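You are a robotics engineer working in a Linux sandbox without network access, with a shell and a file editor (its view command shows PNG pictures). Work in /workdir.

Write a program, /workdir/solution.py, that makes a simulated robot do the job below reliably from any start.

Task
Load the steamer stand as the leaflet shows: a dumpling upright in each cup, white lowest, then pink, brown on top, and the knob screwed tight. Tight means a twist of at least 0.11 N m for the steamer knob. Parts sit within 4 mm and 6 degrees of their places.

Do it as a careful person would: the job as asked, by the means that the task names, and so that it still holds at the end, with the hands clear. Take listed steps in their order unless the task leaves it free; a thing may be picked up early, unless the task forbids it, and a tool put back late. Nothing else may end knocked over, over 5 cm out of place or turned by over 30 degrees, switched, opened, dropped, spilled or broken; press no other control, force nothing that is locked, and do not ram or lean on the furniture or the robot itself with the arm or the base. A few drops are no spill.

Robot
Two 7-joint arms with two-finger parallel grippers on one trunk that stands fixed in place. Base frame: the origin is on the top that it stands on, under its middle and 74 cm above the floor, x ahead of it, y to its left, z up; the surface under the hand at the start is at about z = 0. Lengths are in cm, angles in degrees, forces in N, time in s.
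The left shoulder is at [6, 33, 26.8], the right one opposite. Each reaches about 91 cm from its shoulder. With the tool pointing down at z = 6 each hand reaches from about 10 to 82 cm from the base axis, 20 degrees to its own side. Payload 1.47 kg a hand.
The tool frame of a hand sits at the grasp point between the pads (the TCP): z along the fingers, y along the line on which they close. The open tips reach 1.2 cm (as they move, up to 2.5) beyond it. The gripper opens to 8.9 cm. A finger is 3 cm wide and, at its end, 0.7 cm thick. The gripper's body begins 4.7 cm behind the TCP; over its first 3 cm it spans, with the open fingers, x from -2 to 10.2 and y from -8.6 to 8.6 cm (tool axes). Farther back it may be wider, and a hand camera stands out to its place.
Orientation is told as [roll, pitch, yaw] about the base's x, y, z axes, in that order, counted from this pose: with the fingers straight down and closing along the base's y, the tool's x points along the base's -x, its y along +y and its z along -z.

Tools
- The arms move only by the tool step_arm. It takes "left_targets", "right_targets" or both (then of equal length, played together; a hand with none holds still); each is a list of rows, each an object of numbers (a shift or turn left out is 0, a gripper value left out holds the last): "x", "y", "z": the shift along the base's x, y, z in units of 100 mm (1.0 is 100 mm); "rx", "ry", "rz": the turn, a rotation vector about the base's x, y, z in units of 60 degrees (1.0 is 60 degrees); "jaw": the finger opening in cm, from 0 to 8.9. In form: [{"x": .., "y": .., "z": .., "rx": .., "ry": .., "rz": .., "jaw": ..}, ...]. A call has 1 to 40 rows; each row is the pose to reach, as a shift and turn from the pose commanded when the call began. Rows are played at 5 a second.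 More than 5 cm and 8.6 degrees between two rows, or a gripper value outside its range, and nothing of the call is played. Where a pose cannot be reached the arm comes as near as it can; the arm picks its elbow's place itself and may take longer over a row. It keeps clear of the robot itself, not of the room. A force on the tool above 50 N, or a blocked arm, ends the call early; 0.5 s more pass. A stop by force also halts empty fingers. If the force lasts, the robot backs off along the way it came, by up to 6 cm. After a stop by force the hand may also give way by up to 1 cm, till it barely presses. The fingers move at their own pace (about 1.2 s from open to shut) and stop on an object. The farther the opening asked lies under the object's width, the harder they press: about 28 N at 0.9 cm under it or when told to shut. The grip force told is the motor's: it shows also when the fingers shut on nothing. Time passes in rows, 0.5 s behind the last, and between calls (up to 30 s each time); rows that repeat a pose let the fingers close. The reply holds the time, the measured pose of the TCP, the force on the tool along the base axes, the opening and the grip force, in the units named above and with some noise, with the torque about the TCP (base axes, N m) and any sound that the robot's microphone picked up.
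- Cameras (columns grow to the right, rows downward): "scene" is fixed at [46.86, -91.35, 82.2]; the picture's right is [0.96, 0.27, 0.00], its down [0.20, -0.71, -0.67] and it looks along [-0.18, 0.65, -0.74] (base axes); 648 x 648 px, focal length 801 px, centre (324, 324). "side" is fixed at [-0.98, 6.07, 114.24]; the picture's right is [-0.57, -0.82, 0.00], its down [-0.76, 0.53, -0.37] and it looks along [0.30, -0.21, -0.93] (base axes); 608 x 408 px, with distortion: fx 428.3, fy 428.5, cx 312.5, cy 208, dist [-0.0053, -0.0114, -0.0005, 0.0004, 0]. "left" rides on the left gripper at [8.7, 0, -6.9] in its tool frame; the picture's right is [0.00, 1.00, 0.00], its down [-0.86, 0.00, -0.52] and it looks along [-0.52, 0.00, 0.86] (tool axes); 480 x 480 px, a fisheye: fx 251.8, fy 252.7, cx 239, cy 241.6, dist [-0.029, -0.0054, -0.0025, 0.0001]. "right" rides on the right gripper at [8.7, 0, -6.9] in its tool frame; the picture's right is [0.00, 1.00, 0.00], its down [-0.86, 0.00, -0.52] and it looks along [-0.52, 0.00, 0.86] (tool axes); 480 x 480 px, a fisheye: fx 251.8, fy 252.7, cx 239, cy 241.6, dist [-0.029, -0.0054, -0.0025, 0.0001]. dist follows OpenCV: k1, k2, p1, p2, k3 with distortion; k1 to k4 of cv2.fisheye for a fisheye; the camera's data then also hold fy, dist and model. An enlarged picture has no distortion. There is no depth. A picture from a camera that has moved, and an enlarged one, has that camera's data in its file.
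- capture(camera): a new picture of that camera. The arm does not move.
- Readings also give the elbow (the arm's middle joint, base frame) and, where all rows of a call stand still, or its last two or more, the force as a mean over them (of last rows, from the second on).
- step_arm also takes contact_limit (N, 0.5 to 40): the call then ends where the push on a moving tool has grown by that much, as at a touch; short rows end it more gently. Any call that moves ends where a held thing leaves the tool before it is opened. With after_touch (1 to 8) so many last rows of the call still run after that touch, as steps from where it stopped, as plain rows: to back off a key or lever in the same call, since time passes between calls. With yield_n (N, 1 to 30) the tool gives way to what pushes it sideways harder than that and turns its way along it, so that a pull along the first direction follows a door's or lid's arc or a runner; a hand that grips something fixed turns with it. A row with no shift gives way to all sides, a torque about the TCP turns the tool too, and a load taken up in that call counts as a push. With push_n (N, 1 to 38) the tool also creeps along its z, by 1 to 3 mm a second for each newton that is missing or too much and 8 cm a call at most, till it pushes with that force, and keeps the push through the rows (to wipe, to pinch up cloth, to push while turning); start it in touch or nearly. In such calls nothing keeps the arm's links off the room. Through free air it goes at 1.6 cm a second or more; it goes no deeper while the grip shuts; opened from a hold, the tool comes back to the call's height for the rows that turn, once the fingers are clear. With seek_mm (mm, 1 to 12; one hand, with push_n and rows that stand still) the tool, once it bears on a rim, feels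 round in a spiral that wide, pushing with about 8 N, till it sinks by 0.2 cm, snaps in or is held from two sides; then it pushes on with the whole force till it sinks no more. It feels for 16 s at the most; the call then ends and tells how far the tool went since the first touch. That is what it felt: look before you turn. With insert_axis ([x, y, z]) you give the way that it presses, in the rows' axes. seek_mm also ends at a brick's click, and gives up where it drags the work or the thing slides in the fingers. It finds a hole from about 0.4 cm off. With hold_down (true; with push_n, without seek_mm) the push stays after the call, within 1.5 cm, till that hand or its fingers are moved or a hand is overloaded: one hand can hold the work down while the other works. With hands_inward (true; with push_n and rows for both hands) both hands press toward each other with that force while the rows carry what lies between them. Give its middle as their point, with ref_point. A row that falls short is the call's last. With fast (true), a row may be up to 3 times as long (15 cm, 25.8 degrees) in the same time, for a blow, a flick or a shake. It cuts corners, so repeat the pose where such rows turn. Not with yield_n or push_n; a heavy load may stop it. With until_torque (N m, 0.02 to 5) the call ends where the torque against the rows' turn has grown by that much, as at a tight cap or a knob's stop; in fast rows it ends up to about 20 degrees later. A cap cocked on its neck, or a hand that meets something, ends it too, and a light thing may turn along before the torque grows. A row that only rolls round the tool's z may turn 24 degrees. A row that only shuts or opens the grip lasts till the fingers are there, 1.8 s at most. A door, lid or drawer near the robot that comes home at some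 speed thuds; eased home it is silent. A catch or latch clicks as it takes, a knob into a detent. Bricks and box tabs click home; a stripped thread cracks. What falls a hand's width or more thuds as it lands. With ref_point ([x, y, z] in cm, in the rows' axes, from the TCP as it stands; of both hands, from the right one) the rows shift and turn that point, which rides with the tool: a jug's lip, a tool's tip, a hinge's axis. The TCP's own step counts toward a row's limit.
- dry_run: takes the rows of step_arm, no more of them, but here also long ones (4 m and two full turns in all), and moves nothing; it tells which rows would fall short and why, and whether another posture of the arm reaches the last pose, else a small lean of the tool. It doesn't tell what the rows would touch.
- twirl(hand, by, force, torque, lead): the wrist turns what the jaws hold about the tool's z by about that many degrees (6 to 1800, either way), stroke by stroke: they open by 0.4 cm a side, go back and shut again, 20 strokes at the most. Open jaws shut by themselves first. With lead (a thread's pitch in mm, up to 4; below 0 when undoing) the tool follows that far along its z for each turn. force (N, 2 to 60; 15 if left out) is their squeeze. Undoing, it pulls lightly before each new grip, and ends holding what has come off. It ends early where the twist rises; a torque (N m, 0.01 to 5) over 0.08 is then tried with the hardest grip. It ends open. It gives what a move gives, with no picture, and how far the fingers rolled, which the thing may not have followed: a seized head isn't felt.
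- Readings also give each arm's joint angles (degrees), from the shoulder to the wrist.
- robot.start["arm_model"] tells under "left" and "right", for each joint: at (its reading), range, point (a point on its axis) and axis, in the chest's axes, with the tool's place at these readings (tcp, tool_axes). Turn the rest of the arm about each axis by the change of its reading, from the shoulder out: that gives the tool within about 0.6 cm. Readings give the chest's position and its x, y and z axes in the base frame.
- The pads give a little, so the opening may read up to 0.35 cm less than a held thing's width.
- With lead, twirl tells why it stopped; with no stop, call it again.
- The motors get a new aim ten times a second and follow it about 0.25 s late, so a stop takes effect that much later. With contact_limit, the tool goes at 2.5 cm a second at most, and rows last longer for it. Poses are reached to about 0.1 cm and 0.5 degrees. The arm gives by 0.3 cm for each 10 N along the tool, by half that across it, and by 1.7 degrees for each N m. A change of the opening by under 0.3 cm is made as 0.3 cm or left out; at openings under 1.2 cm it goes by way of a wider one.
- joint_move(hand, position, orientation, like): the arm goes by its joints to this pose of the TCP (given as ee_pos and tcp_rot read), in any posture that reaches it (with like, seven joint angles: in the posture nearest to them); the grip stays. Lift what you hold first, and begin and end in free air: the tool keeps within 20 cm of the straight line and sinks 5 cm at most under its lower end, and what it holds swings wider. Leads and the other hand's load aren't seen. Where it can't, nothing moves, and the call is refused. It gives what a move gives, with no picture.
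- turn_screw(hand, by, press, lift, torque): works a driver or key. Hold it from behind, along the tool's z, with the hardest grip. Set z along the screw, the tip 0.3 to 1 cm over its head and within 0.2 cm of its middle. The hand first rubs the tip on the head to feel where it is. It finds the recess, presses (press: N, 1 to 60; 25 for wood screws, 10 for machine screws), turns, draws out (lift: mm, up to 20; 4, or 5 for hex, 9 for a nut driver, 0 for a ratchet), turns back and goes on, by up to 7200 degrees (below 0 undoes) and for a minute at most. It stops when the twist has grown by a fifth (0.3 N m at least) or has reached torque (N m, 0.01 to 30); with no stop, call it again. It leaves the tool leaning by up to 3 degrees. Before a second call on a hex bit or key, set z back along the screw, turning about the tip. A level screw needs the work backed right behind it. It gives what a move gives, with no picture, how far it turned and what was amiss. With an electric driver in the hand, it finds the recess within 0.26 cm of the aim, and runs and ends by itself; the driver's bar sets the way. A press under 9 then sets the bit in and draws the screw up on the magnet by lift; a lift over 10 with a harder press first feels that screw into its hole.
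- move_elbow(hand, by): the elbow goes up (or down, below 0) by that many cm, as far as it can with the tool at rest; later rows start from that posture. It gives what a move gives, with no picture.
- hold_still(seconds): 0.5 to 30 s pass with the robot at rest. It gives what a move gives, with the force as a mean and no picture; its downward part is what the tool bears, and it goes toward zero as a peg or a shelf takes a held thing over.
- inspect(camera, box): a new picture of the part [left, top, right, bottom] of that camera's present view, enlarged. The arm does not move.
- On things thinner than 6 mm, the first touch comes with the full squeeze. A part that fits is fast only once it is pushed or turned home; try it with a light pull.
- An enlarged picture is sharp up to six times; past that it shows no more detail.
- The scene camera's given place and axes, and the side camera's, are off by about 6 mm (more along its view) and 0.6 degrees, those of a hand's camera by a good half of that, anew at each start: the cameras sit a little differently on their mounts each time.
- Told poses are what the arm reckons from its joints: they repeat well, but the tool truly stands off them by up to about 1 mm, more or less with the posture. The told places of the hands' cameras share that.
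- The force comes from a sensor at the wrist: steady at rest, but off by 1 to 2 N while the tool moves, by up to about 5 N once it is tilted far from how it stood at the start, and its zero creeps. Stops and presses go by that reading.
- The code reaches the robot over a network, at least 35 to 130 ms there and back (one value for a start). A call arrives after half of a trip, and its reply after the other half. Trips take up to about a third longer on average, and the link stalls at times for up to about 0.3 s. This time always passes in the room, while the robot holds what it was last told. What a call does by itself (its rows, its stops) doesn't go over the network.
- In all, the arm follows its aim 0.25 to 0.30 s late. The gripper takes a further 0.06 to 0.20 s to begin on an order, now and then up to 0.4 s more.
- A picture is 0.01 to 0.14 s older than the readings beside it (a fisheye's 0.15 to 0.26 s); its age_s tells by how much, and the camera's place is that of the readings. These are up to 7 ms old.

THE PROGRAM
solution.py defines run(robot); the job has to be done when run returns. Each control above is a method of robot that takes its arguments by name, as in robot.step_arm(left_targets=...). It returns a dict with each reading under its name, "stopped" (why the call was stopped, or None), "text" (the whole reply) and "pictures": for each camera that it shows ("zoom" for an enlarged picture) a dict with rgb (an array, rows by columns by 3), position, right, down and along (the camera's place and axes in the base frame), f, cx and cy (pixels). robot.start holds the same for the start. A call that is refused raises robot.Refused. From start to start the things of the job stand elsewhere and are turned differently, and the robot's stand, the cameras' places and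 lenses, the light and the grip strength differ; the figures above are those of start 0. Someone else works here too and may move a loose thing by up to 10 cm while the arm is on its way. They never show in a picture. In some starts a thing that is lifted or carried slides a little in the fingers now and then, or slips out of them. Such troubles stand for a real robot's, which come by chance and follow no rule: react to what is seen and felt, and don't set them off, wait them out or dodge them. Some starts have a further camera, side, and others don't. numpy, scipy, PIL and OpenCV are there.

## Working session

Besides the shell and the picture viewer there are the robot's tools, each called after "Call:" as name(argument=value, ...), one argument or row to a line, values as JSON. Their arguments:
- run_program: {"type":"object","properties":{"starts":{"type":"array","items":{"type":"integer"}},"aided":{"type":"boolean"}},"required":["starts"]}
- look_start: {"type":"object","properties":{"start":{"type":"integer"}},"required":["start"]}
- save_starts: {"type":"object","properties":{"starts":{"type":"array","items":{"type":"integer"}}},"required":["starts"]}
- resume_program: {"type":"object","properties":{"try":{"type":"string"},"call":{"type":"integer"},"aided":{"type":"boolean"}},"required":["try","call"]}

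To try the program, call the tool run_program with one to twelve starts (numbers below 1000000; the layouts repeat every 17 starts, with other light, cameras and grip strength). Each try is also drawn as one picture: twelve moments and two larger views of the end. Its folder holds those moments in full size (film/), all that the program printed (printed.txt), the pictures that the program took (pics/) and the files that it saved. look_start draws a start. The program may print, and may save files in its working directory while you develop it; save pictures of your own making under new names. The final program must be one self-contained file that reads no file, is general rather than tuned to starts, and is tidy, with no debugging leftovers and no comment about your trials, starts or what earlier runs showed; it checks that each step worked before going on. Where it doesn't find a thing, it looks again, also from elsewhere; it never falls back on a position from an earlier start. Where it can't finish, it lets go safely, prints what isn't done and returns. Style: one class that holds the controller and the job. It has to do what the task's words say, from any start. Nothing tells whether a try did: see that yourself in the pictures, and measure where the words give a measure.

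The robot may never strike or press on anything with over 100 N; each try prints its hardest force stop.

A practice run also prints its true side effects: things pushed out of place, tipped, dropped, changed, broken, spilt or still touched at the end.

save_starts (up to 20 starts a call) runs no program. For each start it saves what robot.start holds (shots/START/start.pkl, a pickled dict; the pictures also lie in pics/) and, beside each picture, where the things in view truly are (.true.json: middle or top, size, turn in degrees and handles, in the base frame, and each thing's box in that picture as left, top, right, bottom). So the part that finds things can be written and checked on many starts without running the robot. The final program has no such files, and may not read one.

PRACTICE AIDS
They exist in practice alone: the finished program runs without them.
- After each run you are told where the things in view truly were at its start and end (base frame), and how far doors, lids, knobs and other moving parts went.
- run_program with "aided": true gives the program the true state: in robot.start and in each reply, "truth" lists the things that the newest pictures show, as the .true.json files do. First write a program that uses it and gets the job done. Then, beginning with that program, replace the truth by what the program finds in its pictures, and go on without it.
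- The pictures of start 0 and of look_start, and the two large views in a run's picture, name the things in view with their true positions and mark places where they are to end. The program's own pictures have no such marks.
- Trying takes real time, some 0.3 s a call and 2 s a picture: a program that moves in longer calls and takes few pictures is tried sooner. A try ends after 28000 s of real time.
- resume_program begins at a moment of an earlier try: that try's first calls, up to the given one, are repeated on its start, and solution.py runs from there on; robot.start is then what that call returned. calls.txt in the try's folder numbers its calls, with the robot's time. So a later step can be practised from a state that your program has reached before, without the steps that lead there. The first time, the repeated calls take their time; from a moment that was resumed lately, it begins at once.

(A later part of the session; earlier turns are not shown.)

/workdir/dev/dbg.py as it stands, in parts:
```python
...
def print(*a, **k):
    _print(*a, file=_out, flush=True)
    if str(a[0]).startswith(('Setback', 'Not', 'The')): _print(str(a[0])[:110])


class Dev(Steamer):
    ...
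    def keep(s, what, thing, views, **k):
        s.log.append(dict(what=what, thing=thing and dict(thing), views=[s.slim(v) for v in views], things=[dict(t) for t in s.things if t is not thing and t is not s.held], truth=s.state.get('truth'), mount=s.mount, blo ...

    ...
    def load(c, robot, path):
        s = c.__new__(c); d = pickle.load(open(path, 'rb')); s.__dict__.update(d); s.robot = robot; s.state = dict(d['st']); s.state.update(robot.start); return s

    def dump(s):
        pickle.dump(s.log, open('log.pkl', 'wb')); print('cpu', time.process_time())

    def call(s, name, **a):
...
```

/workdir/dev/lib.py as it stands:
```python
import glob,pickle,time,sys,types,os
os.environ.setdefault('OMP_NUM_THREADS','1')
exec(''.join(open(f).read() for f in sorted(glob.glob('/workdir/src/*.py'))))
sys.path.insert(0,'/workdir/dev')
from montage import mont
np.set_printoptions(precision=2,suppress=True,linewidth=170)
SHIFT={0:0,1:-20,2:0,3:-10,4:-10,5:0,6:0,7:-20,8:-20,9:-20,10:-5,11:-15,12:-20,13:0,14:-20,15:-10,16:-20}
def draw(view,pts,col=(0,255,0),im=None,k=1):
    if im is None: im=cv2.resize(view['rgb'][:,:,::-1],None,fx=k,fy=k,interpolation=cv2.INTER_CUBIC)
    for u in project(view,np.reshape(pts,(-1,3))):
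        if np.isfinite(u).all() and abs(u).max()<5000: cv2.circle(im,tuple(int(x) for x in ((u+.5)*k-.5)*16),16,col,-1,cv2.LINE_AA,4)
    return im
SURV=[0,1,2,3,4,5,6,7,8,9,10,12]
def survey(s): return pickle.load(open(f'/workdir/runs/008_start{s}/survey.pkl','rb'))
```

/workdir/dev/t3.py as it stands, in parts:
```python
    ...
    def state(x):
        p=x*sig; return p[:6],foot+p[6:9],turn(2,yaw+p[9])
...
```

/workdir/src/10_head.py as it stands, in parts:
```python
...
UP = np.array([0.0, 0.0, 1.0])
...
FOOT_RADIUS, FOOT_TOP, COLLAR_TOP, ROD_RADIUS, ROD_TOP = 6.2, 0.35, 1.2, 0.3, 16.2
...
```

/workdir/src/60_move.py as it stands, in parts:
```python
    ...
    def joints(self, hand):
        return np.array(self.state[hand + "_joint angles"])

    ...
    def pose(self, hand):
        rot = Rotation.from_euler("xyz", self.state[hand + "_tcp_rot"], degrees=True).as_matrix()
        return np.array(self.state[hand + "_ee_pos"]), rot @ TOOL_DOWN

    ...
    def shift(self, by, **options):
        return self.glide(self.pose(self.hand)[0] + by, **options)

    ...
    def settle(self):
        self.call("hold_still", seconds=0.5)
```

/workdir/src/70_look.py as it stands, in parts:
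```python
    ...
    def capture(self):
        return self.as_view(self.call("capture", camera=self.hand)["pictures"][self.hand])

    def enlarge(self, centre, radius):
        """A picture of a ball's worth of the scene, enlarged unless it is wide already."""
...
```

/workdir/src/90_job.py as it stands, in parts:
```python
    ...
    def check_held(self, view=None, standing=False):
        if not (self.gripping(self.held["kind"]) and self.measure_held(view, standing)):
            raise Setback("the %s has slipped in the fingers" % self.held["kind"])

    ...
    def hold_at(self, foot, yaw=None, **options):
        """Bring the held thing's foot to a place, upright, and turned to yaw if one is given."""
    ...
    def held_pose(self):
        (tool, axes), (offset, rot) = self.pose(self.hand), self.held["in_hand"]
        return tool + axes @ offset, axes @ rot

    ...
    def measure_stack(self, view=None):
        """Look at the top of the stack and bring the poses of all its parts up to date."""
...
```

```bash
cd /workdir && cat src/70_look.py src/80_map.py
```

```text
    # ------------------------------------------------------------------ pictures

    def as_view(self, picture):
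        """A picture of the working hand's camera with its corrected pose and its edges."""
        told = np.array([picture["right"], picture["down"], picture["along"]])
        view = dict(told=(np.array(picture["position"]), Rotation.from_matrix(told).as_matrix()),
                    focal=np.array([picture["f"], picture.get("fy", picture["f"])]),
                    centre=np.array([picture["cx"], picture["cy"]]), fisheye=picture.get("dist"),
                    rgb=picture["rgb"], tool=self.pose(self.hand), opening=self.opening(self.hand),
                    joints={hand: self.joints(hand) for hand in self.arm}, **edge_field(tones(picture["rgb"])))
        return self.corrected(view, self.mount)

    @staticmethod
    def corrected(view, mount):
        """The view with its told pose shifted and turned by mount, in the camera's axes."""
        place, axes = view["told"]
        return dict(view, place=place + mount[:3] @ axes, axes=spun(mount[3:]) @ axes)

    def camera_at(self, place, rot):
        """The wide view that the working hand's camera has with the tool at this pose."""
        was, faced = self.wide["tool"]
        told, axes = self.wide["told"]
        carry = rot @ faced.T
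        return self.corrected(dict(self.wide, told=(place + carry @ (told - was), axes @ carry.T)), self.mount)

    def capture(self):
        return self.as_view(self.call("capture", camera=self.hand)["pictures"][self.hand])

    def enlarge(self, centre, radius):
        """A picture of a ball's worth of the scene, enlarged unless it is wide already."""
        view = self.camera_at(*self.pose(self.hand))
        sideways = np.linalg.svd([centre - view["place"]])[2][1:]
        pixels = project(view, centre + ring(radius, np.arange(0, 360, 30))[:, :2] @ sideways)
        half = max(np.ptp(pixels, axis=0).max() / 2, 30)
        if half > 135:
            return self.capture()
        middle = np.clip((pixels.min(0) + pixels.max(0)) / 2, half, np.array(view["rgb"].shape[1::-1]) - half)
        box = [int(round(v)) for v in (*(middle - half), *(middle + half))]
        return self.as_view(self.call("inspect", camera=self.hand, box=box)["pictures"]["zoom"])

    def go_and_look(self, spot, height, tilt, back=0.0, azimuths=range(0, 360, 15)):
        """Bring the camera to a height over spot, back cm aside, with the hand leaning by tilt."""
        rots = leaning(np.array(azimuths), tilt)
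        was, faced = self.wide["tool"]
        eyes = np.r_[spot[:2], 0] + ring(back, azimuths, height)
        _, q = self.postures(self.hand, eyes - rots @ (faced.T @ (self.wide["told"][0] - was)), rots)
        self.travel_to_any(self.hand, q)

    def unhidden(self, view, points, things):
        """Which points the view shows past the robot, the room and these things."""
        cover = [body_balls(thing["kind"], thing["place"], thing["rot"]) for thing in things]
        for hand, q in view["joints"].items():
            centres, radii, _ = self.arm_balls(hand, q, hand_balls(view["opening"] if hand == self.hand else 8.9))
            cover.append(np.c_[centres[0], radii])
        cover = np.vstack(cover) - [*view["place"], 0]
        cover = cover[np.linalg.norm(cover[:, :3], axis=1) > cover[:, 3] + 1.5]
        away, sight = np.linalg.norm(cover[:, :3], axis=1), unit(points - view["place"])
        along, length = sight @ cover[:, :3].T, np.linalg.norm(points - view["place"], axis=-1, keepdims=True)
        hit = (along > 0) & (along < length) & (away ** 2 - along ** 2 < (cover[:, 3] + 0.02 * away) ** 2)
        way = points[..., None, :] - sight[..., None, :] * np.minimum(np.arange(0, 25, 4.0), length)[..., None]
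        return ~hit.any(-1) & (self.gap_to_room(way).min(-1) > -0.5) & in_picture(view, points)

    # ------------------------------------------------------------------ measuring

    def fit(self, thing, views, freedom, reach, calibrate=False):
        """Fit a thing's outline to the edges in views: its foot, its axes and the mean agreement.

        The columns of freedom are the likely shifts and turns (6 rows), about its foot. With
        calibrate, the camera's place on its mount is fitted too.
        """
        others = [other for other in self.things if other is not thing and other["kind"] != "stand"
                  and other.get("tier", 9) >= thing.get("tier", 0) + (other["kind"] == "plate")]
        loose = np.array([0.4, 0.4, 0.7, 0.4, 0.4, 0.4] if calibrate else [])
        x = np.zeros(len(loose) + freedom.shape[1])

        def unpack(x):
            change = freedom @ x[len(loose):]
            mount = self.mount + x[:6] * loose if calibrate else self.mount
            foot, rot = thing["place"] + change[:3], spun(change[3:]) @ thing["rot"]
            seen = [self.corrected(view, mount) for view in views]
            return mount, foot, rot, [(view, *outline(thing["kind"], foot, rot, view["place"])) for view in seen]

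        def misfit(x):
            off = np.concatenate([((project(view, points) - pixels) * normals).sum(1) for (view, points, _), (pixels, normals, _)
                                  in zip(unpack(x)[3], edges)]) * 3 / reach
            return np.r_[weights * np.sign(off) * np.sqrt(np.log1p(off ** 2)), x * 0.7]

        while reach > 0.1:
            edges = [nearest_edges(*shown, reach) for shown in unpack(x)[3]]
            visible = np.concatenate([self.unhidden(view, points, others) for view, points, _ in unpack(x)[3]])
            weights = visible * np.concatenate([weight for *_, weight in edges])
            x = least_squares(misfit, x, method="lm", diff_step=1e-4, max_nfev=150).x
            reach *= 0.7
        self.mount, foot, rot, shown = unpack(x)
        support = np.concatenate([np.max([agreement(view, points + nudge, tangents) for nudge in
                                          np.outer([-0.06, 0, 0.06], [1, 1, 1])[:, None] * unit(np.cross(tangents, points - view["place"]))], 0)
                                  for view, points, tangents in shown])
        return foot, rot, (support * visible).sum() / max(visible.sum(), 0.25 * len(visible))

    def slide(self, thing, view, reach, yaws=(0,)):
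        """The thing shifted over the table, and turned, to where its outline suits the view best."""
        shifts = grid((-reach, reach + 0.01), (-reach, reach + 0.01), 0.1).reshape(-1, 1, 3)
        best = (-9, thing)
        for yaw in yaws:
            rot = turn(2, yaw) @ thing["rot"]
            points, tangents = outline(thing["kind"], thing["place"], rot, view["place"])
            keep = in_picture(view, points)
            if keep.any():
                score = agreement(view, points[keep] + shifts, tangents[keep]).mean(1)
                if score.max() > best[0]:
                    best = score.max(), dict(thing, place=thing["place"] + shifts[score.argmax(), 0], rot=rot)
        return best[1]

    def measure(self, thing, view=None, reach=1.0, yaws=(0,)):
        """Look at a standing thing and bring its pose up to date; False if it is not there."""
        size = {"plate": PLATE_RADIUS, "stand": FOOT_RADIUS}.get(thing["kind"], 2.2)
        view = view or self.enlarge(thing["place"] + 1.4 * UP, size + reach)
        before = dict(thing)
        thing.update(self.slide(thing, view, reach, yaws))
        freedom = np.diag([0.5, 0.5, 0.02, 0, 0, 10])[:, [0, 1, 2, 5] if thing["kind"] == "plate" else [0, 1]]
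        thing["place"], thing["rot"], support = self.fit(thing, [view], freedom, 0.3)
        self.note("measure", thing, view, support)
        if support < 0.45:
            thing.update(before)
        return support >= 0.45

    def measure_held(self, view=None, standing=False):
        """Look at the thing in the fingers and bring its pose there up to date; False if it is gone."""
        thing, (tool, axes) = self.held, self.pose(self.hand)
        thing["place"], thing["rot"] = self.held_pose()
        plate = thing["kind"] == "plate"
        view = view or self.enlarge(thing["place"] + 1.5 * UP, 9 if plate else 3)
        pinch = tool + axes[:, 2] * 1.5 - thing["place"]
        turns = [(axes[:, 1], 3 if plate else 2)] + [(axes[:, 0], 0.5), (thing["rot"][:, 2], 3)] * plate
        level = np.cross(axes[:, 1], UP)
        shifts = [0.1 * axes[:, 1]] + ([0.2 * level, 0.2 * UP] if plate else [0.2 * level] if standing else [0.3 * UP])
        freedom = np.array([np.r_[shift, 0, 0, 0] for shift in shifts]
                           + [np.r_[np.cross(pinch, axis * np.radians(size)), axis * size] for axis, size in turns]).T
        foot, rot, support = self.fit(thing, [view], freedom, 0.6)
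        self.note("held", dict(thing, place=foot, rot=rot), view, support)
        if support >= 0.4:
            thing.update(place=foot, rot=rot, in_hand=((foot - tool) @ axes, axes.T @ rot))
        return support >= 0.4

    def note(self, *what):
        pass

    def calibrate(self):
        """Find how the camera sits on its mount, from a plate seen from several sides."""
        plate = min(self.loose("plate"), key=lambda thing: apart(thing["place"], (34, -12)), default=None)
        if plate is None:
            raise Setback("no plate is in sight")
        views, toward = [], heading(self.arm[self.hand]["points"][0] - plate["place"])
        for height, tilt, back, side, spread in ((26, -20, -3, 0, 180), (23, 0, 9, -110, 30), (23, 0, 9, 0, 30),
                                                 (23, 0, 9, 110, 30), (16, 35, 16, 0, 180)):
            try:
                self.go_and_look(plate["place"], height, tilt, back, toward + side + np.arange(-spread, spread + 1, 15))
            except Setback:
                continue
            self.settle()
            views.append(self.enlarge(plate["place"] + DECK * UP, PLATE_RADIUS + 1))
        if len(views) < 3:
            raise Setback("the camera cannot be brought round a plate")
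        self.mount = np.zeros(6)
        plate["place"], plate["rot"], support = self.fit(plate, views, np.diag([1, 1, 0.01, 0, 0, 10])[:, [0, 1, 2, 5]], 1.1, True)
        self.note("calibrate", plate, views, support)
        if support < 0.5:
            self.mount = np.zeros(6)
            raise Setback("the plate did not stay still while the camera was calibrated")

    # ------------------------------------------------------------------ mapping the table

    def survey(self, scatter=0.0):
        """Wide pictures of the whole table from above."""
        views = []
        for eye in ((20, -5), (42, -5), (36, -33), (38, -56), (18, -60)):
            try:
                self.go_and_look(eye + self.rng.uniform(-scatter, scatter, 2), 46 - scatter, -20,
                                 azimuths=range(-120, -40, 15) if eye[1] < -50 else range(0, 360, 15))
            except Setback:
                continue
            views.append(self.capture())
        if not views:
            raise Setback("the arm cannot get above the table")
        return views

    def map_room(self, views):
        """Find the leaflet and the counter, and with them the wall and the shelf."""
        views = [self.corrected(view, self.mount) for view in views]

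        def best(kind, places, yaws):
            places, found = places.reshape(-1, 1, 3), []
            for rot in turn(2, yaws):
                points, tangents = outline(kind, places, rot, None)
                score = sum((agreement(view, points, tangents) * in_picture(view, points)
                             * (project(view, points)[..., 1] < 0.62 * len(view["rgb"]))).mean(1) for view in views)
                found.append((score.max(), places[score.argmax(), 0], rot))
            score, place, rot = max(found, key=lambda row: row[0])
            self.note("room", kind, score, place)
            if score < 0.6:
                raise Setback("the %s was not found" % kind)
            return place, rot

        x, y, _ = best("leaflet", grid((45, 66), (-75, -20), 0.4), [0])[0]
        leaflet = best("leaflet", grid((x - 2, x + 2), (y - 2, y + 2), 0.2), np.arange(-5, 5.1))
        x, y, _ = best("counter", grid((5, 25), (y - 36, y - 15), 0.3), [0])[0]
        wall = leaflet[0][0] + LEAFLET_RISE[0] + 3.5
        self.leaflet = leaflet
        self.blocks = MAST + [((wall, -300, 0), (200, 300, 200)), ((x - 0.3, -300, 0), (200, y + 0.1, COUNTER_TOP + 0.2)),
                              ((wall - 26, -300, 44), (200, y - 3, 200))]

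    def overhead(self, views, z):
        """The views laid over each other on the level z: edge directions, and colours against the table's."""
        field = tone = total = 0
        cells, coarse = MAP + z * UP, MAP[2::5, 2::5] + z * UP
        stack = [thing for thing in self.things if "tier" in thing and thing["place"][2] > z]
        for view in views:
            view = self.corrected(view, self.mount)
            weight = self.unhidden(view, coarse, stack) * np.clip(unit(view["place"] - coarse)[..., 2] - 0.55, 0, 1) ** 2
            weight = cv2.resize(weight.astype(np.float32), MAP.shape[1::-1])[..., None]
            seen = tones(sample(view["rgb"], project(view, cells)))
            if (weight > 0.02).any():
                field = field + edge_field(seen)["direction"] * weight
                tone = tone + (seen - np.median(seen[weight[..., 0] > 0.02], 0)) * weight
                total = total + weight
        return field / (total + 0.005), tone / (total + 1e-6)

    def map_things(self, views):
        """Find the stand, the tray and everything that is not on the stand yet."""
        def turned(field, cell):
            window = cv2.getRectSubPix(field[..., 0], (91, 91), (float(cell[1]), float(cell[0]))), cv2.getRectSubPix(
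                field[..., 1], (91, 91), (float(cell[1]), float(cell[0])))
            rots = turn(2, np.arange(0, 90, 3.0))
            cups = circles(*[(x, y, 0, CUP_RADIUS, 60) for x, y, _ in CUPS])
            return max(rots, key=lambda rot: match(np.dstack(window), cups[0] @ rot.T, cups[1] @ rot.T)[45, 45])

        def discs_in(field, circle):
            bases = [np.zeros(3)] + [arm["points"][0] for arm in self.arm.values()]
            return [cell for cell in peaks(match(field, *circle), 4, 0.48) if min(apart(MAP[cell], base) for base in bases) > 10]

        rim = circles((0, 0, 0, PLATE_RADIUS - 0.05, 200))
        top = self.plates[-1] if self.plates else None
        field = self.overhead(views, top["place"][2] + DECK if top else FOOT_TOP)[0]
        cells = discs_in(field, rim if top else circles((0, 0, 0, FOOT_RADIUS, 200)))
        if top:
            cells = sorted((cell for cell in cells if apart(MAP[cell], top["place"]) < 12),
                           key=lambda cell: apart(MAP[cell], top["place"]))
        if not cells:
            raise Setback("the stand was not found")
        if top:
            spin = wrap(heading(turned(field, cells[0])[:, 0]) - heading(top["rot"][:, 0]), 90)
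            self.shift_stack(top["place"], MAP[cells[0]], spin if abs(spin) > 4 else 0)
        else:
            self.stand = dict(kind="stand", place=MAP[cells[0]], rot=np.eye(3), tier=-1)
            self.things = [self.stand]
        self.things = [thing for thing in self.things if "tier" in thing]

        field, tone = self.overhead(views, DECK)
        for cell in discs_in(field, rim):
            if len(self.plates) + len(self.loose("plate")) < 3 and apart(MAP[cell], self.stand["place"]) > 8:
                self.things.append(dict(kind="plate", place=MAP[cell], rot=turned(field, cell)))
        discs = [(thing["place"], PLATE_RADIUS if thing["kind"] == "plate" else FOOT_RADIUS)
                 for thing in self.things if thing["kind"] in EDGES]
        border = max(place[1] + radius for place, radius in discs) if self.border is None else self.border

        self.tray = None
        leaf = cv2.morphologyEx((tone[..., 1] < -0.3).astype(np.uint8), cv2.MORPH_OPEN, np.ones((5, 5)))
        count, labels, stats, _ = cv2.connectedComponentsWithStats(leaf)
        if count > 1 and stats[1:, 4].max() * MAP_PITCH ** 2 > 200:
            centre, size, yaw = cv2.minAreaRect(MAP[labels == 1 + stats[1:, 4].argmax()][:, :2].astype(np.float32))
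            self.tray = np.r_[centre, 0], turn(2, yaw + 90 * (size[1] > size[0]))

        score = np.maximum(*[match(field, *circles((0, 0, 0, radius, 48))) for radius in (1.5, 1.72)])
        tone = cv2.GaussianBlur(tone, (0, 0), 0.55 / MAP_PITCH)
        for cell in peaks(score, 2, 0.4):
            kind, off = likeness(tone[cell])
            if (off < 2.2 - 0.9 * (score[cell] < 0.55) and MAP[cell][1] < border
                    and all(apart(MAP[cell], place) > radius + 0.3 for place, radius in discs)
                    and sum(thing["kind"] == kind for thing in self.things) < (1 if kind == "knob" else 4)):
                self.things.append(dict(kind=kind, place=self.on_ground(MAP[cell]), rot=np.eye(3)))
        self.note("map", views)

    def fence_off(self):
        """Whatever stands to the left of the steamer's parts belongs to someone else: keep off it."""
        if len(self.loose("plate")) < 3:
            raise Setback("not all plates are in sight")
        self.border = max(plate["place"][1] for plate in self.loose("plate")) + PLATE_RADIUS + 0.5
        self.blocks = self.blocks + [((8, self.border, 0), (80, 200, 9)), ((self.leaflet[0][0], self.border + 3, 0), (80, 200, 27))]
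        self.clutter = HUB_TOP

    def on_ground(self, place):
        """The place at the height of what lies under it."""
        return np.r_[place[:2], TRAY_FLOOR if self.tray and self.outside_tray(place) < -1 else 0]

    def loose(self, kind):
        return [thing for thing in self.things if thing["kind"] == kind and "tier" not in thing]

    def shift_stack(self, was, now, spin, but=None):
        """Move the stand and its load as its axis went from was to now and it turned by spin."""
        for thing in self.things:
            if "tier" in thing and thing is not but:
                thing["place"] = np.r_[now[:2], was[2]] + turn(2, spin) @ (thing["place"] - was)
                thing["rot"] = turn(2, spin) @ thing["rot"]
```

```bash
cd /workdir && cat src/90_job.py; cat dev/build.sh dev/dbg.py dev/e8.py dev/sub.py
```

```text
    # ------------------------------------------------------------------ handling

    @staticmethod
    def grip(tilt, height, x, z):
        """An upright thing's foot in the tool frame when its axis passes (x, 0, z) at this height."""
        return np.array([x, 0, z]) - leaning(0, tilt).T @ UP * height

    def approaches(self, thing, tilt, offset):
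        """Ways to come at a standing thing with the hand leaning by tilt."""
        rise = 7 * UP
        if thing["kind"] in PROFILES and self.gap_to_pedestal(thing["place"] + 5 * UP) < 3.2:
            rise = rise + 4.5 * unit((thing["place"] - self.arm[self.hand]["points"][0]) * [1, 1, 0])
        return self.stations(thing["place"], offset, leaning(AZIMUTHS, tilt), rise, JAWS[thing["kind"]][0], thing["kind"], [thing])

    def hover(self, ways):
        """Go to the top of the best of these ways that the arm can get to."""
        for way in sorted(ways, key=lambda way: way["cost"] + np.linalg.norm(way["q"] - self.joints(self.hand)) / 400)[:4]:
            if self.travel(self.hand, way["q"]):
                self.settle()
                return way
        raise Setback("the arm finds no way there")

    def gripping(self, kind):
        """Whether the fingers feel as they do on this kind of thing."""
        least, most = JAWS[kind][3]
        return least < self.opening(self.hand) < most and self.state[self.hand + "_grasp_force"] > 1.0

    def close_on(self, thing, way):
        """Bring the fingers down round a thing and close them."""
        goal = thing["place"] - way["rot"] @ way["offset"]
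        if self.glide(goal, way["rot"], pace=0.5, rest=1, contact_limit=4):
            raise Setback("the fingers met something on their way to the %s" % thing["kind"])
        self.set_jaw(JAWS[thing["kind"]][1])
        self.note("gripped", thing)
        if not self.gripping(thing["kind"]):
            raise Setback("the fingers did not get hold of the %s" % thing["kind"])

    def pick(self, thing, plan):
        """Take a thing along one of the ways that plan() offers."""
        self.set_jaw(JAWS[thing["kind"]][0])
        for _ in range(3):
            was = thing["place"]
            way = self.hover(plan())
            self.locate(thing, reach=1.2)
            if apart(was, thing["place"]) < 0.8:
                break
        self.glide(thing["place"] - way["rot"] @ way["offset"] + way["rise"] / 2, way["rot"], rest=3)
        self.locate(thing, reach=0.4)
        self.close_on(thing, way)
        tool, axes = self.pose(self.hand)
        thing["in_hand"] = (thing["place"] - tool) @ axes, axes.T @ thing["rot"]
        self.held = thing
        self.check_held(standing=True)
        self.shift(way["rise"] / 10, pace=0.2)
        self.shift(way["rise"] * 0.9, pace=1.2, rest=2)
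        self.check_held()

    def locate(self, thing, view=None, reach=1.0):
        if not self.measure(thing, view, reach, (-3, 0, 3) if thing["kind"] == "plate" else (0,)):
            raise Setback("the %s is not where it was" % thing["kind"])

    def check_held(self, view=None, standing=False):
        if not (self.gripping(self.held["kind"]) and self.measure_held(view, standing)):
            raise Setback("the %s has slipped in the fingers" % self.held["kind"])

    def carrying(self, foot, rise, yaws=AZIMUTHS, slack=0.15):
        """Ways to set the held thing down upright at foot, turned to one of the yaws."""
        (offset, rot), kind = self.held["in_hand"], self.held["kind"]
        return self.stations(foot, offset, turn(2, yaws) @ rot.T, rise * UP, JAWS[kind][2], kind, slack=slack)

    def hold_at(self, foot, yaw=None, **options):
        """Bring the held thing's foot to a place, upright, and turned to yaw if one is given."""
        offset, rot = self.held["in_hand"]
        now = self.pose(self.hand)[1] @ rot
        righted = Rotation.align_vectors(UP, now[:, 2])[0].as_matrix() @ now
        if yaw is not None:
            righted = turn(2, wrap(yaw - heading(righted[:, 0]), 90)) @ righted
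        return self.glide(foot - righted @ rot.T @ offset, righted @ rot.T, **options)

    def held_pose(self):
        (tool, axes), (offset, rot) = self.pose(self.hand), self.held["in_hand"]
        return tool + axes @ offset, axes @ rot

    def let_go(self, foot):
        """Open the fingers; the thing is then taken to stand at foot."""
        thing = self.held
        thing.update(place=foot, rot=turn(2, heading(self.held_pose()[1][:, 0])))
        self.held = None
        self.set_jaw(JAWS[thing["kind"]][2])

    def put_down(self):
        """Set the held thing upright on a free spot of the table."""
        radius = PLATE_RADIUS if self.held["kind"] == "plate" else 4.5
        spots = grid((24, 52), (-76, self.border), 1.5).reshape(-1, 3)
        cost = crowding(self.elbow_room(spots) - radius - 0.5, 3) + np.linalg.norm(spots - self.pose(self.hand)[0], axis=1) / 40
        if self.tray:
            cost += 99 * (self.outside_tray(spots) < 0)
        for k in np.argsort(cost)[:60:6]:
            ways = self.carrying(spots[k], 6) if cost[k] < 99 else []
            if ways:
                self.hover(ways)
                self.check_held()
                if not self.hold_at(spots[k] + 0.1 * UP, pace=0.4, rest=1, contact_limit=3) or self.held_pose()[0][2] < 0.6:
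                    self.let_go(spots[k])
                    self.shift(6 * UP, pace=1.2)
                    return
                self.shift(6 * UP, pace=1.2)
        raise Setback("no free spot was found for the %s" % self.held["kind"])

    def top(self):
        return self.plates[-1] if self.plates else self.stand

    def stack(self):
        return [thing for thing in self.things if "tier" in thing]

    def measure_stack(self, view=None):
        """Look at the top of the stack and bring the poses of all its parts up to date."""
        top = self.top()
        was, faced = top["place"], heading(top["rot"][:, 0])
        if not self.measure(top, view, 0.8):
            raise Setback("the stand is not where it was")
        top["place"][2] = was[2]
        self.shift_stack(was, top["place"], wrap(heading(top["rot"][:, 0]) - faced), but=top)

    def nearest_loose(self, kind, place):
        if not self.loose(kind):
            raise Setback("no loose %s is in sight" % kind)
        return min(self.loose(kind), key=lambda thing: apart(thing["place"], place))

    # ------------------------------------------------------------------ the job

    def make_room(self):
        """Set the stand a little aside if a plate on it would meet the arm's base or a loose thing."""
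        here = self.stand["place"]
        if self.elbow_room(here, self.stack()) > PLATE_RADIUS + 0.6:
            return
        spots = here + grid((-4, 4.1), (-4, 4.1), 0.25).reshape(-1, 3)
        shifts = np.linalg.norm(spots - here, axis=1)
        merit = np.minimum(self.elbow_room(spots, self.stack()), PLATE_RADIUS + 1.4) - 0.3 * shifts - 99 * (shifts > 4)
        aside = spots[merit.argmax()] - here
        offset, opening = self.grip(25, ROD_TOP - 2.5, 0, 1.0), JAWS["stand"][0]
        self.set_jaw(opening)
        way = self.hover(self.stations(here, offset, leaning(AZIMUTHS, 25), 6 * UP + aside / 2, opening, "stand", [self.stand]))
        self.measure_stack()
        self.glide(self.stand["place"] - way["rot"] @ offset + 5 * UP, way["rot"])
        self.close_on(self.stand, way)
        start = self.pose(self.hand)[0]
        self.shift(0.3 * UP)
        self.shift(aside, pace=0.4, contact_limit=8)
        self.shift(-0.3 * UP, rest=1)
        self.shift_stack(self.stand["place"], self.stand["place"] + self.pose(self.hand)[0] - start, 0)
        self.set_jaw(opening)
        self.shift(6 * UP, rest=2)
        self.measure_stack()

    def add_plate(self):
        """Thread a plate onto the rod, its cups over those of the plate below, and lower it to its seat."""
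        self.make_room()
        seat = COLLAR_TOP + len(self.plates) * HUB_TOP
        rise, offset = ROD_TOP + 1.0 - seat, self.grip(37, 4.05, -0.3, 1.0)
        onto = self.stations(self.stand["place"] + seat * UP, offset, leaning(AZIMUTHS, 37), rise * UP, JAWS["plate"][2], "plate")
        plate = self.nearest_loose("plate", self.stand["place"])

        def plan():
            ways = []
            for way in self.approaches(plate, 37, offset):
                costs = [last["cost"] for last in onto if not self.plates or abs(wrap(heading(
                    (last["rot"] @ way["rot"].T @ plate["rot"])[:, 0]) - heading(self.top()["rot"][:, 0]), 90)) <= 5]
                if costs:
                    ways.append(dict(way, cost=way["cost"] + min(costs)))
            return ways

        self.pick(plate, plan)
        yaws = heading(self.top()["rot"][:, 0]) + np.arange(0, 360, 90 if self.plates else 10)
        self.hover(self.carrying(self.stand["place"] + seat * UP, rise, yaws))
        for _ in range(3):
            view = self.capture()
            self.check_held(view)
            self.measure_stack(view)
            off = apart(plate["place"], self.stand["place"])
            self.hold_at(self.stand["place"] + (ROD_TOP + 0.7) * UP, yaws[0] if self.plates else None, rest=3)
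            if off < 0.15:
                break
        for _ in range(4):
            self.shift((seat - 0.3 - self.held_pose()[0][2]) * UP, pace=0.5, contact_limit=5)
            self.note("down", plate, self.held_pose()[0])
            if self.held_pose()[0][2] < seat + 0.25:
                break
        else:
            raise Setback("the plate does not slide down the rod")
        self.let_go(self.stand["place"] + seat * UP)
        plate["tier"] = len(self.plates)
        self.plates.append(plate)
        self.shift(rise * UP, rest=2)
        self.measure_stack()

    def seat(self, cup):
        return self.top()["place"] + self.top()["rot"] @ CUPS[cup]

    def add_dumpling(self, colour, cup):
        """Set a dumpling upright in a cup of the top plate."""
        rise, drop = ROD_TOP + 0.5 - self.seat(cup)[2], 0.55 * UP
        dumpling = self.nearest_loose(colour, self.seat(cup))

        def plan():
            ways = []
            for tilt, extra in ((20, 0), (14, 0), (27, 0.5), (33, 1)):
                offset = self.grip(tilt, 0.85, 0.85, 2.45)
                onto = self.stations(self.seat(cup) + drop, offset, leaning(AZIMUTHS, tilt), rise * UP, JAWS[colour][2], colour, slack=-0.35)
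                if onto:
                    ways += [dict(way, cost=way["cost"] + onto[0]["cost"] + extra) for way in self.approaches(dumpling, tilt, offset)]
                if any(way["cost"] < 6 for way in ways):
                    break
            return ways

        self.pick(dumpling, plan)
        self.hover(self.carrying(self.seat(cup) + drop, rise, slack=-0.5))
        self.measure_stack()
        self.hold_at(self.seat(cup) + 4 * UP, rest=2)
        self.check_held()
        self.measure_stack(self.capture())
        self.hold_at(self.seat(cup) + 2 * UP)
        self.hold_at(self.seat(cup) + drop, pace=0.4, rest=1, contact_limit=4)
        self.note("lowered", dumpling, self.seat(cup), self.held_pose()[0])
        self.let_go(self.seat(cup))
        dumpling.update(tier=self.top()["tier"], cup=cup)
        self.shift(4 * UP, pace=1.0)
        self.shift((rise - 4) * UP, rest=2)
        self.note("placed", dumpling, self.seat(cup))

    def fill(self, colour):
        for cup in range(4):
            if not any(thing.get("cup") == cup for thing in self.stack() if thing["kind"] == colour):
                self.add_dumpling(colour, cup)
        self.note("filled")

    def get_bearings(self, scatter):
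        """Map the table; the first time, also map the room and calibrate the camera."""
        self.travel("left", PARKED)
        views = self.survey(scatter)
        if self.border is None:
            self.map_room(views)
            self.map_things(views)
            self.clutter = 9.0
            self.calibrate()
            self.map_room(views)
        self.map_things(views)
        if self.border is None:
            self.fence_off()

    def back_off(self):
        """Get the hand clear and empty after a setback."""
        self.settle()
        if self.held is not None and not self.gripping(self.held["kind"]):
            self.things = [thing for thing in self.things if thing is not self.held]
            self.held = None
        if self.held is None:
            self.set_jaw(min(self.opening(self.hand) + 0.9, 8.9))
        place = self.pose(self.hand)[0]
        height = ROD_TOP + 6 if self.stand and apart(place, self.stand["place"]) < 11 else 11
        if place[2] < height:
            self.step(self.rows((height - place[2]) * UP, pace=1.0))
        if self.held is not None:
            self.put_down()

    def work(self):
        for attempt in range(8):
            try:
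                if attempt:
                    self.back_off()
                self.get_bearings(min(2.0 * attempt, 6))
                for tier, colour in enumerate(COLOURS):
                    if len(self.plates) == tier:
                        self.add_plate()
                    if len(self.plates) == tier + 1:
                        self.fill(colour)
                self.add_knob()
                return
            except (Setback, self.robot.Refused) as trouble:
                print("Setback: %s." % trouble)
#!/bin/bash
# usage: build.sh [dev scripts...]
cd /workdir; cat src/*.py "$@" > solution.py; python -m pyflakes solution.py 2>/dev/null; python -c "import ast;ast.parse(open('solution.py').read())"


import pickle, time
np.set_printoptions(precision=2, suppress=True, linewidth=190)
_out = open('log.txt', 'w'); _print = print
def print(*a, **k):
    _print(*a, file=_out, flush=True)
    if str(a[0]).startswith(('Setback', 'Not', 'The')): _print(str(a[0])[:110])


class Dev(Steamer):
    log = []; calls = 0

    def true_of(s, thing):
        name = {'plate': 'steamer plate', 'stand': 'steamer stand'}.get(thing['kind'], thing['kind'])
        L = [t for t in s.state.get('truth') or [] if name in t['name']]
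        c = thing['place'] + thing['rot'][:, 2] * {'plate': 2.3, 'stand': 8.1, 'knob': 1.3}.get(thing['kind'], 1.6)
        return c, min(L, key=lambda t: np.linalg.norm(t['centre'] - c), default=None)

    def truth(s, thing):
        c, t = s.true_of(thing)
        if not t: return 'tilt %.0f' % tilt_of(thing['rot'])
        y = ' dyaw %.0f' % wrap(heading(thing['rot'][:, 0]) - t['yaw'], 90) if thing['kind'] == 'plate' else ''
        return 'est-true %s tilt %.0f/%s%s' % (c - t['centre'], tilt_of(thing['rot']), t['tilt'], y)

    def slim(s, v):
        return {k: cv2.imencode('.jpg', x, [1, 96, cv2.IMWRITE_JPEG_SAMPLING_FACTOR, cv2.IMWRITE_JPEG_SAMPLING_FACTOR_444])[1] if k == 'rgb' else x for k, x in v.items() if k not in ('energy', 'direction')}

    def keep(s, what, thing, views, **k):
        s.log.append(dict(what=what, thing=thing and dict(thing), views=[s.slim(v) for v in views], things=[dict(t) for t in s.things if t is not thing and t is not s.held], truth=s.state.get('truth'), mount=s.mount, blocks=s.blocks, leaflet=s.leaflet, tray=s.tray, border=s.border, t=s.state['t'], **k))

    def note(s, what, *a):
        d = s.state; head = '%6.1f c%d %-8s' % (d['t'], s.calls, what)
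        if what in ('measure', 'held'):
            print(head, '#%d' % len(s.log), a[0]['kind'], a[0]['place'], 'sup %.2f' % a[2], s.truth(a[0])); s.keep(what, a[0], [a[1]], support=a[2])
        elif what == 'calibrate': print(head, s.mount, len(a[1]), 'sup %.2f' % a[2], s.truth(a[0]))
        elif what == 'map':
            print(head, '#%d' % len(s.log), len(s.things), 'counter', np.array(s.blocks[3][1][1]), 'leaflet', s.leaflet[0][:2], ' '.join('%s(%.0f,%.0f)' % (t['kind'][:2], *t['place'][:2]) for t in s.things if 'tier' not in t or t is s.stand))
            s.keep(what, None, a[0])
        elif what == 'placed':
            c, t = s.true_of(a[0]); P = s.true_of(s.top())[1]
            if t and P:
                cups = np.array(P['centre']) + CUPS @ turn(2, P['yaw']).T; off = min((t['centre'] - cups)[:, :2], key=np.linalg.norm); R = s.pose('right')[1]
                print(head, 'off %.2f' % np.linalg.norm(off), 'out %.2f side %.2f' % (off @ np.cross(R[:, 1], UP)[:2], off @ R[:2, 1]), 'tilt', t['tilt'], 'z', t['centre'][2])
        elif what == 'filled':
            try:
                s.go_and_look(s.stand['place'], s.top()['place'][2] + 27, -20, -3); s.settle()
                print(head, '#%d' % len(s.log)); s.keep(what, s.top(), [s.enlarge(s.top()['place'] + 2 * UP, 9)])
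            except Setback: print(head, 'no view')
        else:
            print(head, a[0]['kind'] if a and isinstance(a[0], dict) else '', *[x for x in a if not isinstance(x, dict)], 'w', d['right_opening'], 'g', d['right_grasp_force'], 'F', d['right_contact_force'], 'T', d['right_ft_torque'])

    def save(s, name='state.pkl'):
        pickle.dump({k: v for k, v in s.__dict__.items() if k not in ('robot', 'state')} | dict(st={k: v for k, v in s.state.items() if k != 'pictures'}), open(name, 'wb'))
        print('SAVED', name, 't', s.state['t'], 'call', s.calls)

    @classmethod
    def load(c, robot, path):
        s = c.__new__(c); d = pickle.load(open(path, 'rb')); s.__dict__.update(d); s.robot = robot; s.state = dict(d['st']); s.state.update(robot.start); return s

    def dump(s):
        pickle.dump(s.log, open('log.pkl', 'wb')); print('cpu', time.process_time())

    def call(s, name, **a):
        try: r = Steamer.call(s, name, **a)
        except s.robot.Refused as e:
            print('       REFUSED', name, str(e)[:200], s.joints('right'), np.array(a.get('like', []))); raise
        s.calls += 1
        if name == 'joint_move' and abs(s.joints(a['hand']) - a['like']).max() > 12: print('       POSTURE', s.joints(a['hand']), np.array(a['like']))
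        if r.get('stopped'): print('%6.1f c%d   STOP' % (r['t'], s.calls), name, r['stopped'][:95], r['right_ee_pos'], 'w', r['right_opening'], 'g', r['right_grasp_force'])
        for l in r.get('text', '').split('\n'):
            if 'sound' in l.lower() or 'heard' in l.lower(): print('       SOUND', l[:150])
        return r

    def route(s, hand, a, b, barred, lean):
        t = time.process_time(); c = Steamer.route(s, hand, a, b, barred, lean)
        if c is None or len(c) > 5 or time.process_time() - t > 3: print('       ROUTE', c and len(c), a, b, s.travel_gap(hand, np.array([a, b])), '%.1fs' % (time.process_time() - t))
        return c


class Dev2(Dev):
    def add_knob(s):
        s.save('loaded.pkl')
        knob = s.nearest_loose('knob', s.stand['place'])
        s.pick(knob, lambda: s.approaches(knob, 0, s.grip(0, 1.0, 0, 2.45)))
        s.hover(s.carrying(s.stand['place'] + 15 * UP, 4))
        s.check_held(); s.measure_stack(s.capture())
        s.save('knob.pkl')


def run(robot):
    s = Dev2(robot)
    try: s.work()
    finally: s.dump()
def sub(p,*pairs):
    p='/workdir/'+p; t=open(p).read()
    for a,b in zip(pairs[::2],pairs[1::2]):
        assert t.count(a)==1,(p,a,t.count(a)); t=t.replace(a,b)
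    open(p,'w').write(t)
```

View /workdir/start0/pics/000_scene.png

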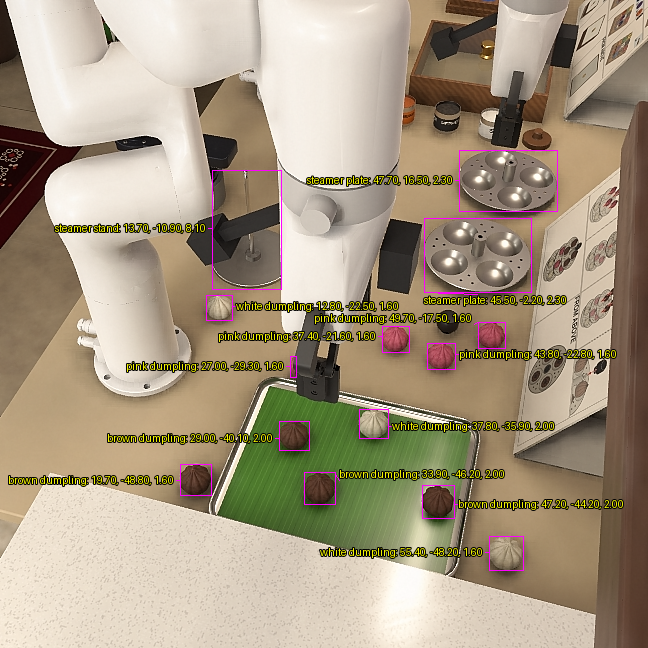

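```bash
cd /workdir && ls runs | tail -30; ls runs/024_start0; tail -8 runs/024_start0/calls.txt | cut -c1-250; tail -8 runs/024_start3/calls.txt | cut -c1-250; tail -12 runs/024_start0/log.txt; cat dev/show.py; cat dev/fake.py
```

```text
016_start1
017_start1
018_start0
018_start12
018_start3
019_start3
020_start12
021_start12
022_start12
022_start3
023_start2
023_start6
023_start8
024_start0
024_start3
024_start8
025_start8
026_start8
027_start0
027_start10
027_start2
027_start6
028_start8
029_start1
029_start12
029_start19
029_start2
029_start4
029_start6
029_start8
calls.txt
film
film.png
knob.pkl
loaded.pkl
log.pkl
log.txt
pics
printed.txt
solution.py
452 535.2 s inspect
453 536.6 s step_arm
454 538.8 s step_arm
455 538.9 s inspect
456 540.8 s joint_move
457 541.9 s hold_still
458 541.9 s inspect
459 542.0 s capture
493 584.2 s inspect
494 585.6 s step_arm
495 587.8 s step_arm
496 587.8 s inspect
497 590.4 s joint_move
498 591.4 s hold_still
499 591.5 s inspect
500 591.6 s capture
 514.4 c436 filled   #111
SAVED loaded.pkl t 520.9 call 440
       POSTURE [  8.2 -84.   -9.6 170.6  47.9  89.9  96.9] [  61.44 -110.    -39.03  175.     -7.19   66.08  146.36]
 529.0 c446 measure  #112 knob [ 43.66 -16.86   0.  ] sup 0.98 tilt 0
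 530.6 c448 measure  #113 knob [ 43.67 -16.87   0.  ] sup 0.97 tilt 0
 535.1 c451 gripped  knob w 2.99 g 28.2 F [-0.3, 0.2, 0.1] T [-0.01, -0.04, 0.0]
 535.1 c452 held     #114 knob [ 43.66 -16.91   0.  ] sup 0.98 tilt 1
 538.8 c455 held     #115 knob [ 43.69 -16.9    7.04] sup 1.00 tilt 2
 541.9 c458 held     #116 knob [ 13.59 -10.93  19.09] sup 0.94 tilt 1
 541.9 c459 measure  #117 plate [ 13.61 -10.93  10.39] sup 0.91 est-true [ 0.01 -0.03 -0.01] tilt 0/0 dyaw -0
SAVED knob.pkl t 541.9 call 459
cpu 19.660509671
exec(open('/workdir/dev/lib.py').read())
def load(run): return pickle.load(open(glob.glob(f'/workdir/runs/{run}/log.pkl')[0],'rb'))
def thaw(v):
    rgb=cv2.imdecode(v['rgb'],1); return dict(v,rgb=rgb,**edge_field(tones(rgb)))
def show(run,ids,size=400):
    L=load(run); ims=[]
    for i in ids:
        e=L[i]; t=e['thing']
        for v in map(thaw,e['views']):
            im=draw(v,outline(t['kind'],t['place'],t['rot'],v['place'])[0] if t else np.zeros((1,3)),k=2)
            cv2.putText(im,'%s #%d %s'%(run[-8:],i,e['what']),(5,30),0,1,(0,255,255),2); ims.append(cv2.resize(im,(size,size),interpolation=cv2.INTER_AREA))
    return ims
def sheet(ims,cols=3,out='/tmp/v.png'):
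    while len(ims)%cols: ims.append(0*ims[0])
    cv2.imwrite(out,np.vstack([np.hstack(ims[i:i+cols]) for i in range(0,len(ims),cols)]))
if __name__=='__main__':
    ims=[]
    for a in sys.argv[1:]:
        r,i=a.split(':'); ims+=show(r,[int(x) for x in i.split(',')])
    sheet(ims)
exec(open('dev/t9.py').read().split("if __name__")[0]); import json
np.set_printoptions(precision=0)
def truth_of(n):
    T={}
    for f in glob.glob(f'/workdir/shots/{n}/pics/*.true.json'):
        for t in json.load(open(f))['things']: T[(t['name'],tuple(t['centre']))]=t
    return list(T.values())
KNOBS={0:(44,-17),1:(48,-46),2:(56,-45),3:(51,-36),4:(37,-38),5:(65,-42),6:(48,-23),7:(26,-43),8:(18,-32),9:(42,-45),10:(38,-22),12:(43,-37),11:(27.6,-40.7)}
class Fake(Steamer):
    jm=0; V=False; worst=0; deg=0
    def put(s,h,q):
        p,R=s.tool_at(h,np.array(q)); s.state[h+'_joint angles']=np.array(q); s.state[h+'_ee_pos']=p[0]; s.state[h+'_tcp_rot']=Rotation.from_matrix(R[0]@TOOL_DOWN).as_euler('xyz',degrees=True)
    def call(s,name,**a):
        if name=='joint_move': s.deg+=abs(s.joints(a['hand'])-a['like']).max(); s.put(a['hand'],a['like']); s.jm+=1
        if name=='step_arm':
            r=a['right_targets'][-1]
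            if 'jaw' in r: s.state['right_opening']=max(r['jaw'],1.8)
            d=np.array([r.get(k,0) for k in 'xyz'])*10
            if 'contact_limit' in a and s.held and s.held['kind']=='plate': d[2]+=0.3
            if d.any():
                tr,ok=s.follow('right',s.joints('right'),d,int(np.linalg.norm(d)/2)+1); s.put('right',tr[0,-1])
                if not ok[0] or s.joint_room('right',tr[0]).min()<-4: print('      glide trouble',tr[0,-1])
        s.state['stopped']=None
        return dict(stopped=None)
    def enlarge(s,*a): return 1
    def capture(s): return 1
    def measure(s,*a,**k): return True
    def gripping(s,k): return True
    def measure_held(s,view=None,standing=False):
        t,(p,R)=s.held,s.pose('right'); t['place'],t['rot']=p+R@t['in_hand'][0],R@t['in_hand'][1]; return True
    def hover(s,ways):
        j=s.jm; t=time.process_time(); w=Steamer.hover(s,ways)
        if s.V or w['cost']>(7 if s.held is None else 5) or s.jm-j>6 or w['q'][5]<0: print('     ','put ' if s.held else 'pick',s.pose('right')[0],'tilt %.0f'%tilt_of(w['rot']@TOOL_DOWN),'cost %.1f'%w['cost'],w['q'],'moves',s.jm-j,'%.1fs'%(time.process_time()-t))
        return w
    def route(s,*a):
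        c=Steamer.route(s,*a)
        if c is None: print('      no route',a[1],a[2],a[4])
        return c
def make(n):
    d=pickle.load(open(f'shots/{n}/start.pkl','rb')); s=Fake(types.SimpleNamespace(start=d,Refused=KeyError)); sh=SHIFT[n]
    s.put('left',PARKED); s.put('right',[0,-10,0,110,0,80,0.])
    s.things=[dict(kind=t['name'].replace('steamer ','').replace(' dumpling',''),place=np.array([*t['centre'][:2],t['foot_top_z'][0]]),rot=turn(2,t['yaw'])) for t in truth_of(n)]
    if n in KNOBS: s.things.append(dict(kind='knob',place=np.r_[KNOBS[n],0.],rot=np.eye(3)))
    s.stand=[t for t in s.things if t['kind']=='stand'][0]; s.stand['tier']=-1
    s.leaflet=np.array([54.8,-35.5+sh-(2 if n in(1,4) else 0),0]),np.eye(3); s.tray=np.array([36.5,-42.5+sh,0]),np.eye(3)
    s.blocks=MAST+[((73.3,-300,0),(200,300,200)),((11,-300,0),(200,-59.9+sh,16.9)),((47.3,-300,44),(200,-63+sh,200))]; s.fence_off(); return s
if __name__=='__main__':
  for n in map(int,sys.argv[1:]):
    s=make(n); t0=time.process_time(); print(n,len(s.things),flush=True)
    try:
        for c in COLOURS:
            s.add_plate()
            for cup in range(4):
                if s.loose(c): s.add_dumpling(c,cup)
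    except Setback as e: print('   SETBACK',e,c,cup if s.plates else '',s.held and s.held['kind'],[t['place'] for t in s.loose(c)])
    print('   moves',s.jm,'deg %.0f'%s.deg,'cpu %.0f'%(time.process_time()-t0),flush=True)
```

```bash
cd /workdir && cat > dev/e12.py <<'EOF'


def run(robot):
    s = Dev.load(robot, '/workdir/runs/024_start0/knob.pkl')
    def show(w):
        d = s.state; print(w, 't %.1f' % d['t'], 'foot', s.held_pose()[0] if s.held else s.pose('right')[0], 'w', d['right_opening'], 'g', d['right_grasp_force'], 'F', d['right_contact_force'], 'T', d['right_ft_torque'], s.joints('right'))
    try:
        show('begin')
        s.hold_at(s.stand['place'] + (ROD_TOP + 0.6) * UP, rest=3)
        v = s.enlarge(s.stand['place'] + 14 * UP, 9); s.check_held(); s.measure_stack(s.capture())
        s.hold_at(s.stand['place'] + (ROD_TOP + 0.4) * UP, rest=3); show('above')
        s.keep('k', s.held, [s.enlarge(s.held_pose()[0], 3)])
        s.shift(-1.5 * UP, pace=0.1, contact_limit=3); show('touch')
        s.settle(); show('rest')
        s.keep('k', s.held, [s.enlarge(s.held_pose()[0], 3)])
        for k in range(4):
            r = s.call('twirl', hand='right', by=1440, force=15, torque=0.2, lead=1.0)
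            print(r['text'][:700]); show('twirl')
            s.held['place'], s.held['rot'] = s.held_pose()
            s.keep('k', s.held, [s.capture()])
            print([(t['name'], t['centre'], t['yaw']) for t in s.state.get('truth') or [] if 'steamer' in t['name']])
            if r['stopped']: break
    finally: s.dump()
EOF
dev/build.sh dev/dbg.py dev/e12.py
```

```text
(no output)
```

Call:
resume_program(
  try="024_start0",
  call=459,
  aided=true,
)

```text
start 0: the program ran to its end; ended at 618 s after 13 calls; force stops 0; side effects: ds knob is still touched; picture: runs/030_start0/film.png
truly, at the start (base frame, cm): steamer stand middle [13.7, -10.9, 8.1], turned 18.0 degrees; steamer plate middle [18.6, 13.0, 2.3], turned -64.0 degrees; white dumpling middle [12.8, -22.5, 1.6], turned 114.0 degrees; white dumpling middle [55.4, -48.2, 1.6], turned 118.0 degrees; white dumpling middle [30.7, -56.9, 1.6], turned -24.0 degrees; white dumpling middle [37.8, -35.9, 2.0], turned -145.0 degrees; steamer plate middle [47.7, 16.5, 2.3], turned -70.0 degrees; pink dumpling middle [49.7, -17.5, 1.6], turned 71.0 degrees; pink dumpling middle [27.0, -29.3, 1.6], turned -90.0 degrees; pink dumpling middle [43.8, -22.8, 1.6], turned 77.0 degrees; pink dumpling middle [37.4, -21.6, 1.6], turned -112.0 degrees; steamer plate middle [45.5, -2.2, 2.3], turned -50.0 degrees; brown dumpling middle [29.0, -40.1, 2.0], turned -43.0 degrees; brown dumpling middle [47.2, -44.2, 2.0], turned -29.0 degrees; brown dumpling middle [33.9, -46.2, 2.0], turned -96.0 degrees; brown dumpling middle [19.7, -48.8, 1.6], turned -107.0 degrees
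truly, at the end (base frame, cm): steamer stand middle [13.3, -11.0, 8.1], turned 14.0 degrees; steamer plate middle [13.3, -11.0, 3.5], turned -13.0 degrees; white dumpling middle [14.5, -6.2, 3.1], turned 110.0 degrees; white dumpling middle [18.0, -11.9, 3.1], turned -146.0 degrees; white dumpling middle [12.4, -15.5, 3.1], turned -113.0 degrees; white dumpling middle [8.5, -10.1, 3.1], turned -55.0 degrees; steamer plate middle [13.2, -11.1, 12.7], turned 82.0 degrees; pink dumpling middle [12.6, -15.7, 7.7], turned -85.0 degrees; pink dumpling middle [18.1, -11.8, 7.7], turned 0.0 degrees; pink dumpling middle [8.4, -10.1, 7.7], turned -135.0 degrees; pink dumpling middle [14.3, -6.2, 7.7], turned -77.0 degrees; steamer plate middle [13.3, -11.0, 8.1], turned -101.0 degrees; brown dumpling middle [8.7, -10.2, 12.3], turned 31.0 degrees; brown dumpling middle [14.0, -6.2, 12.3], turned 23.0 degrees; brown dumpling middle [18.0, -11.5, 12.3], turned 3.0 degrees; brown dumpling middle [12.7, -15.5, 12.3], turned -42.0 degrees
```

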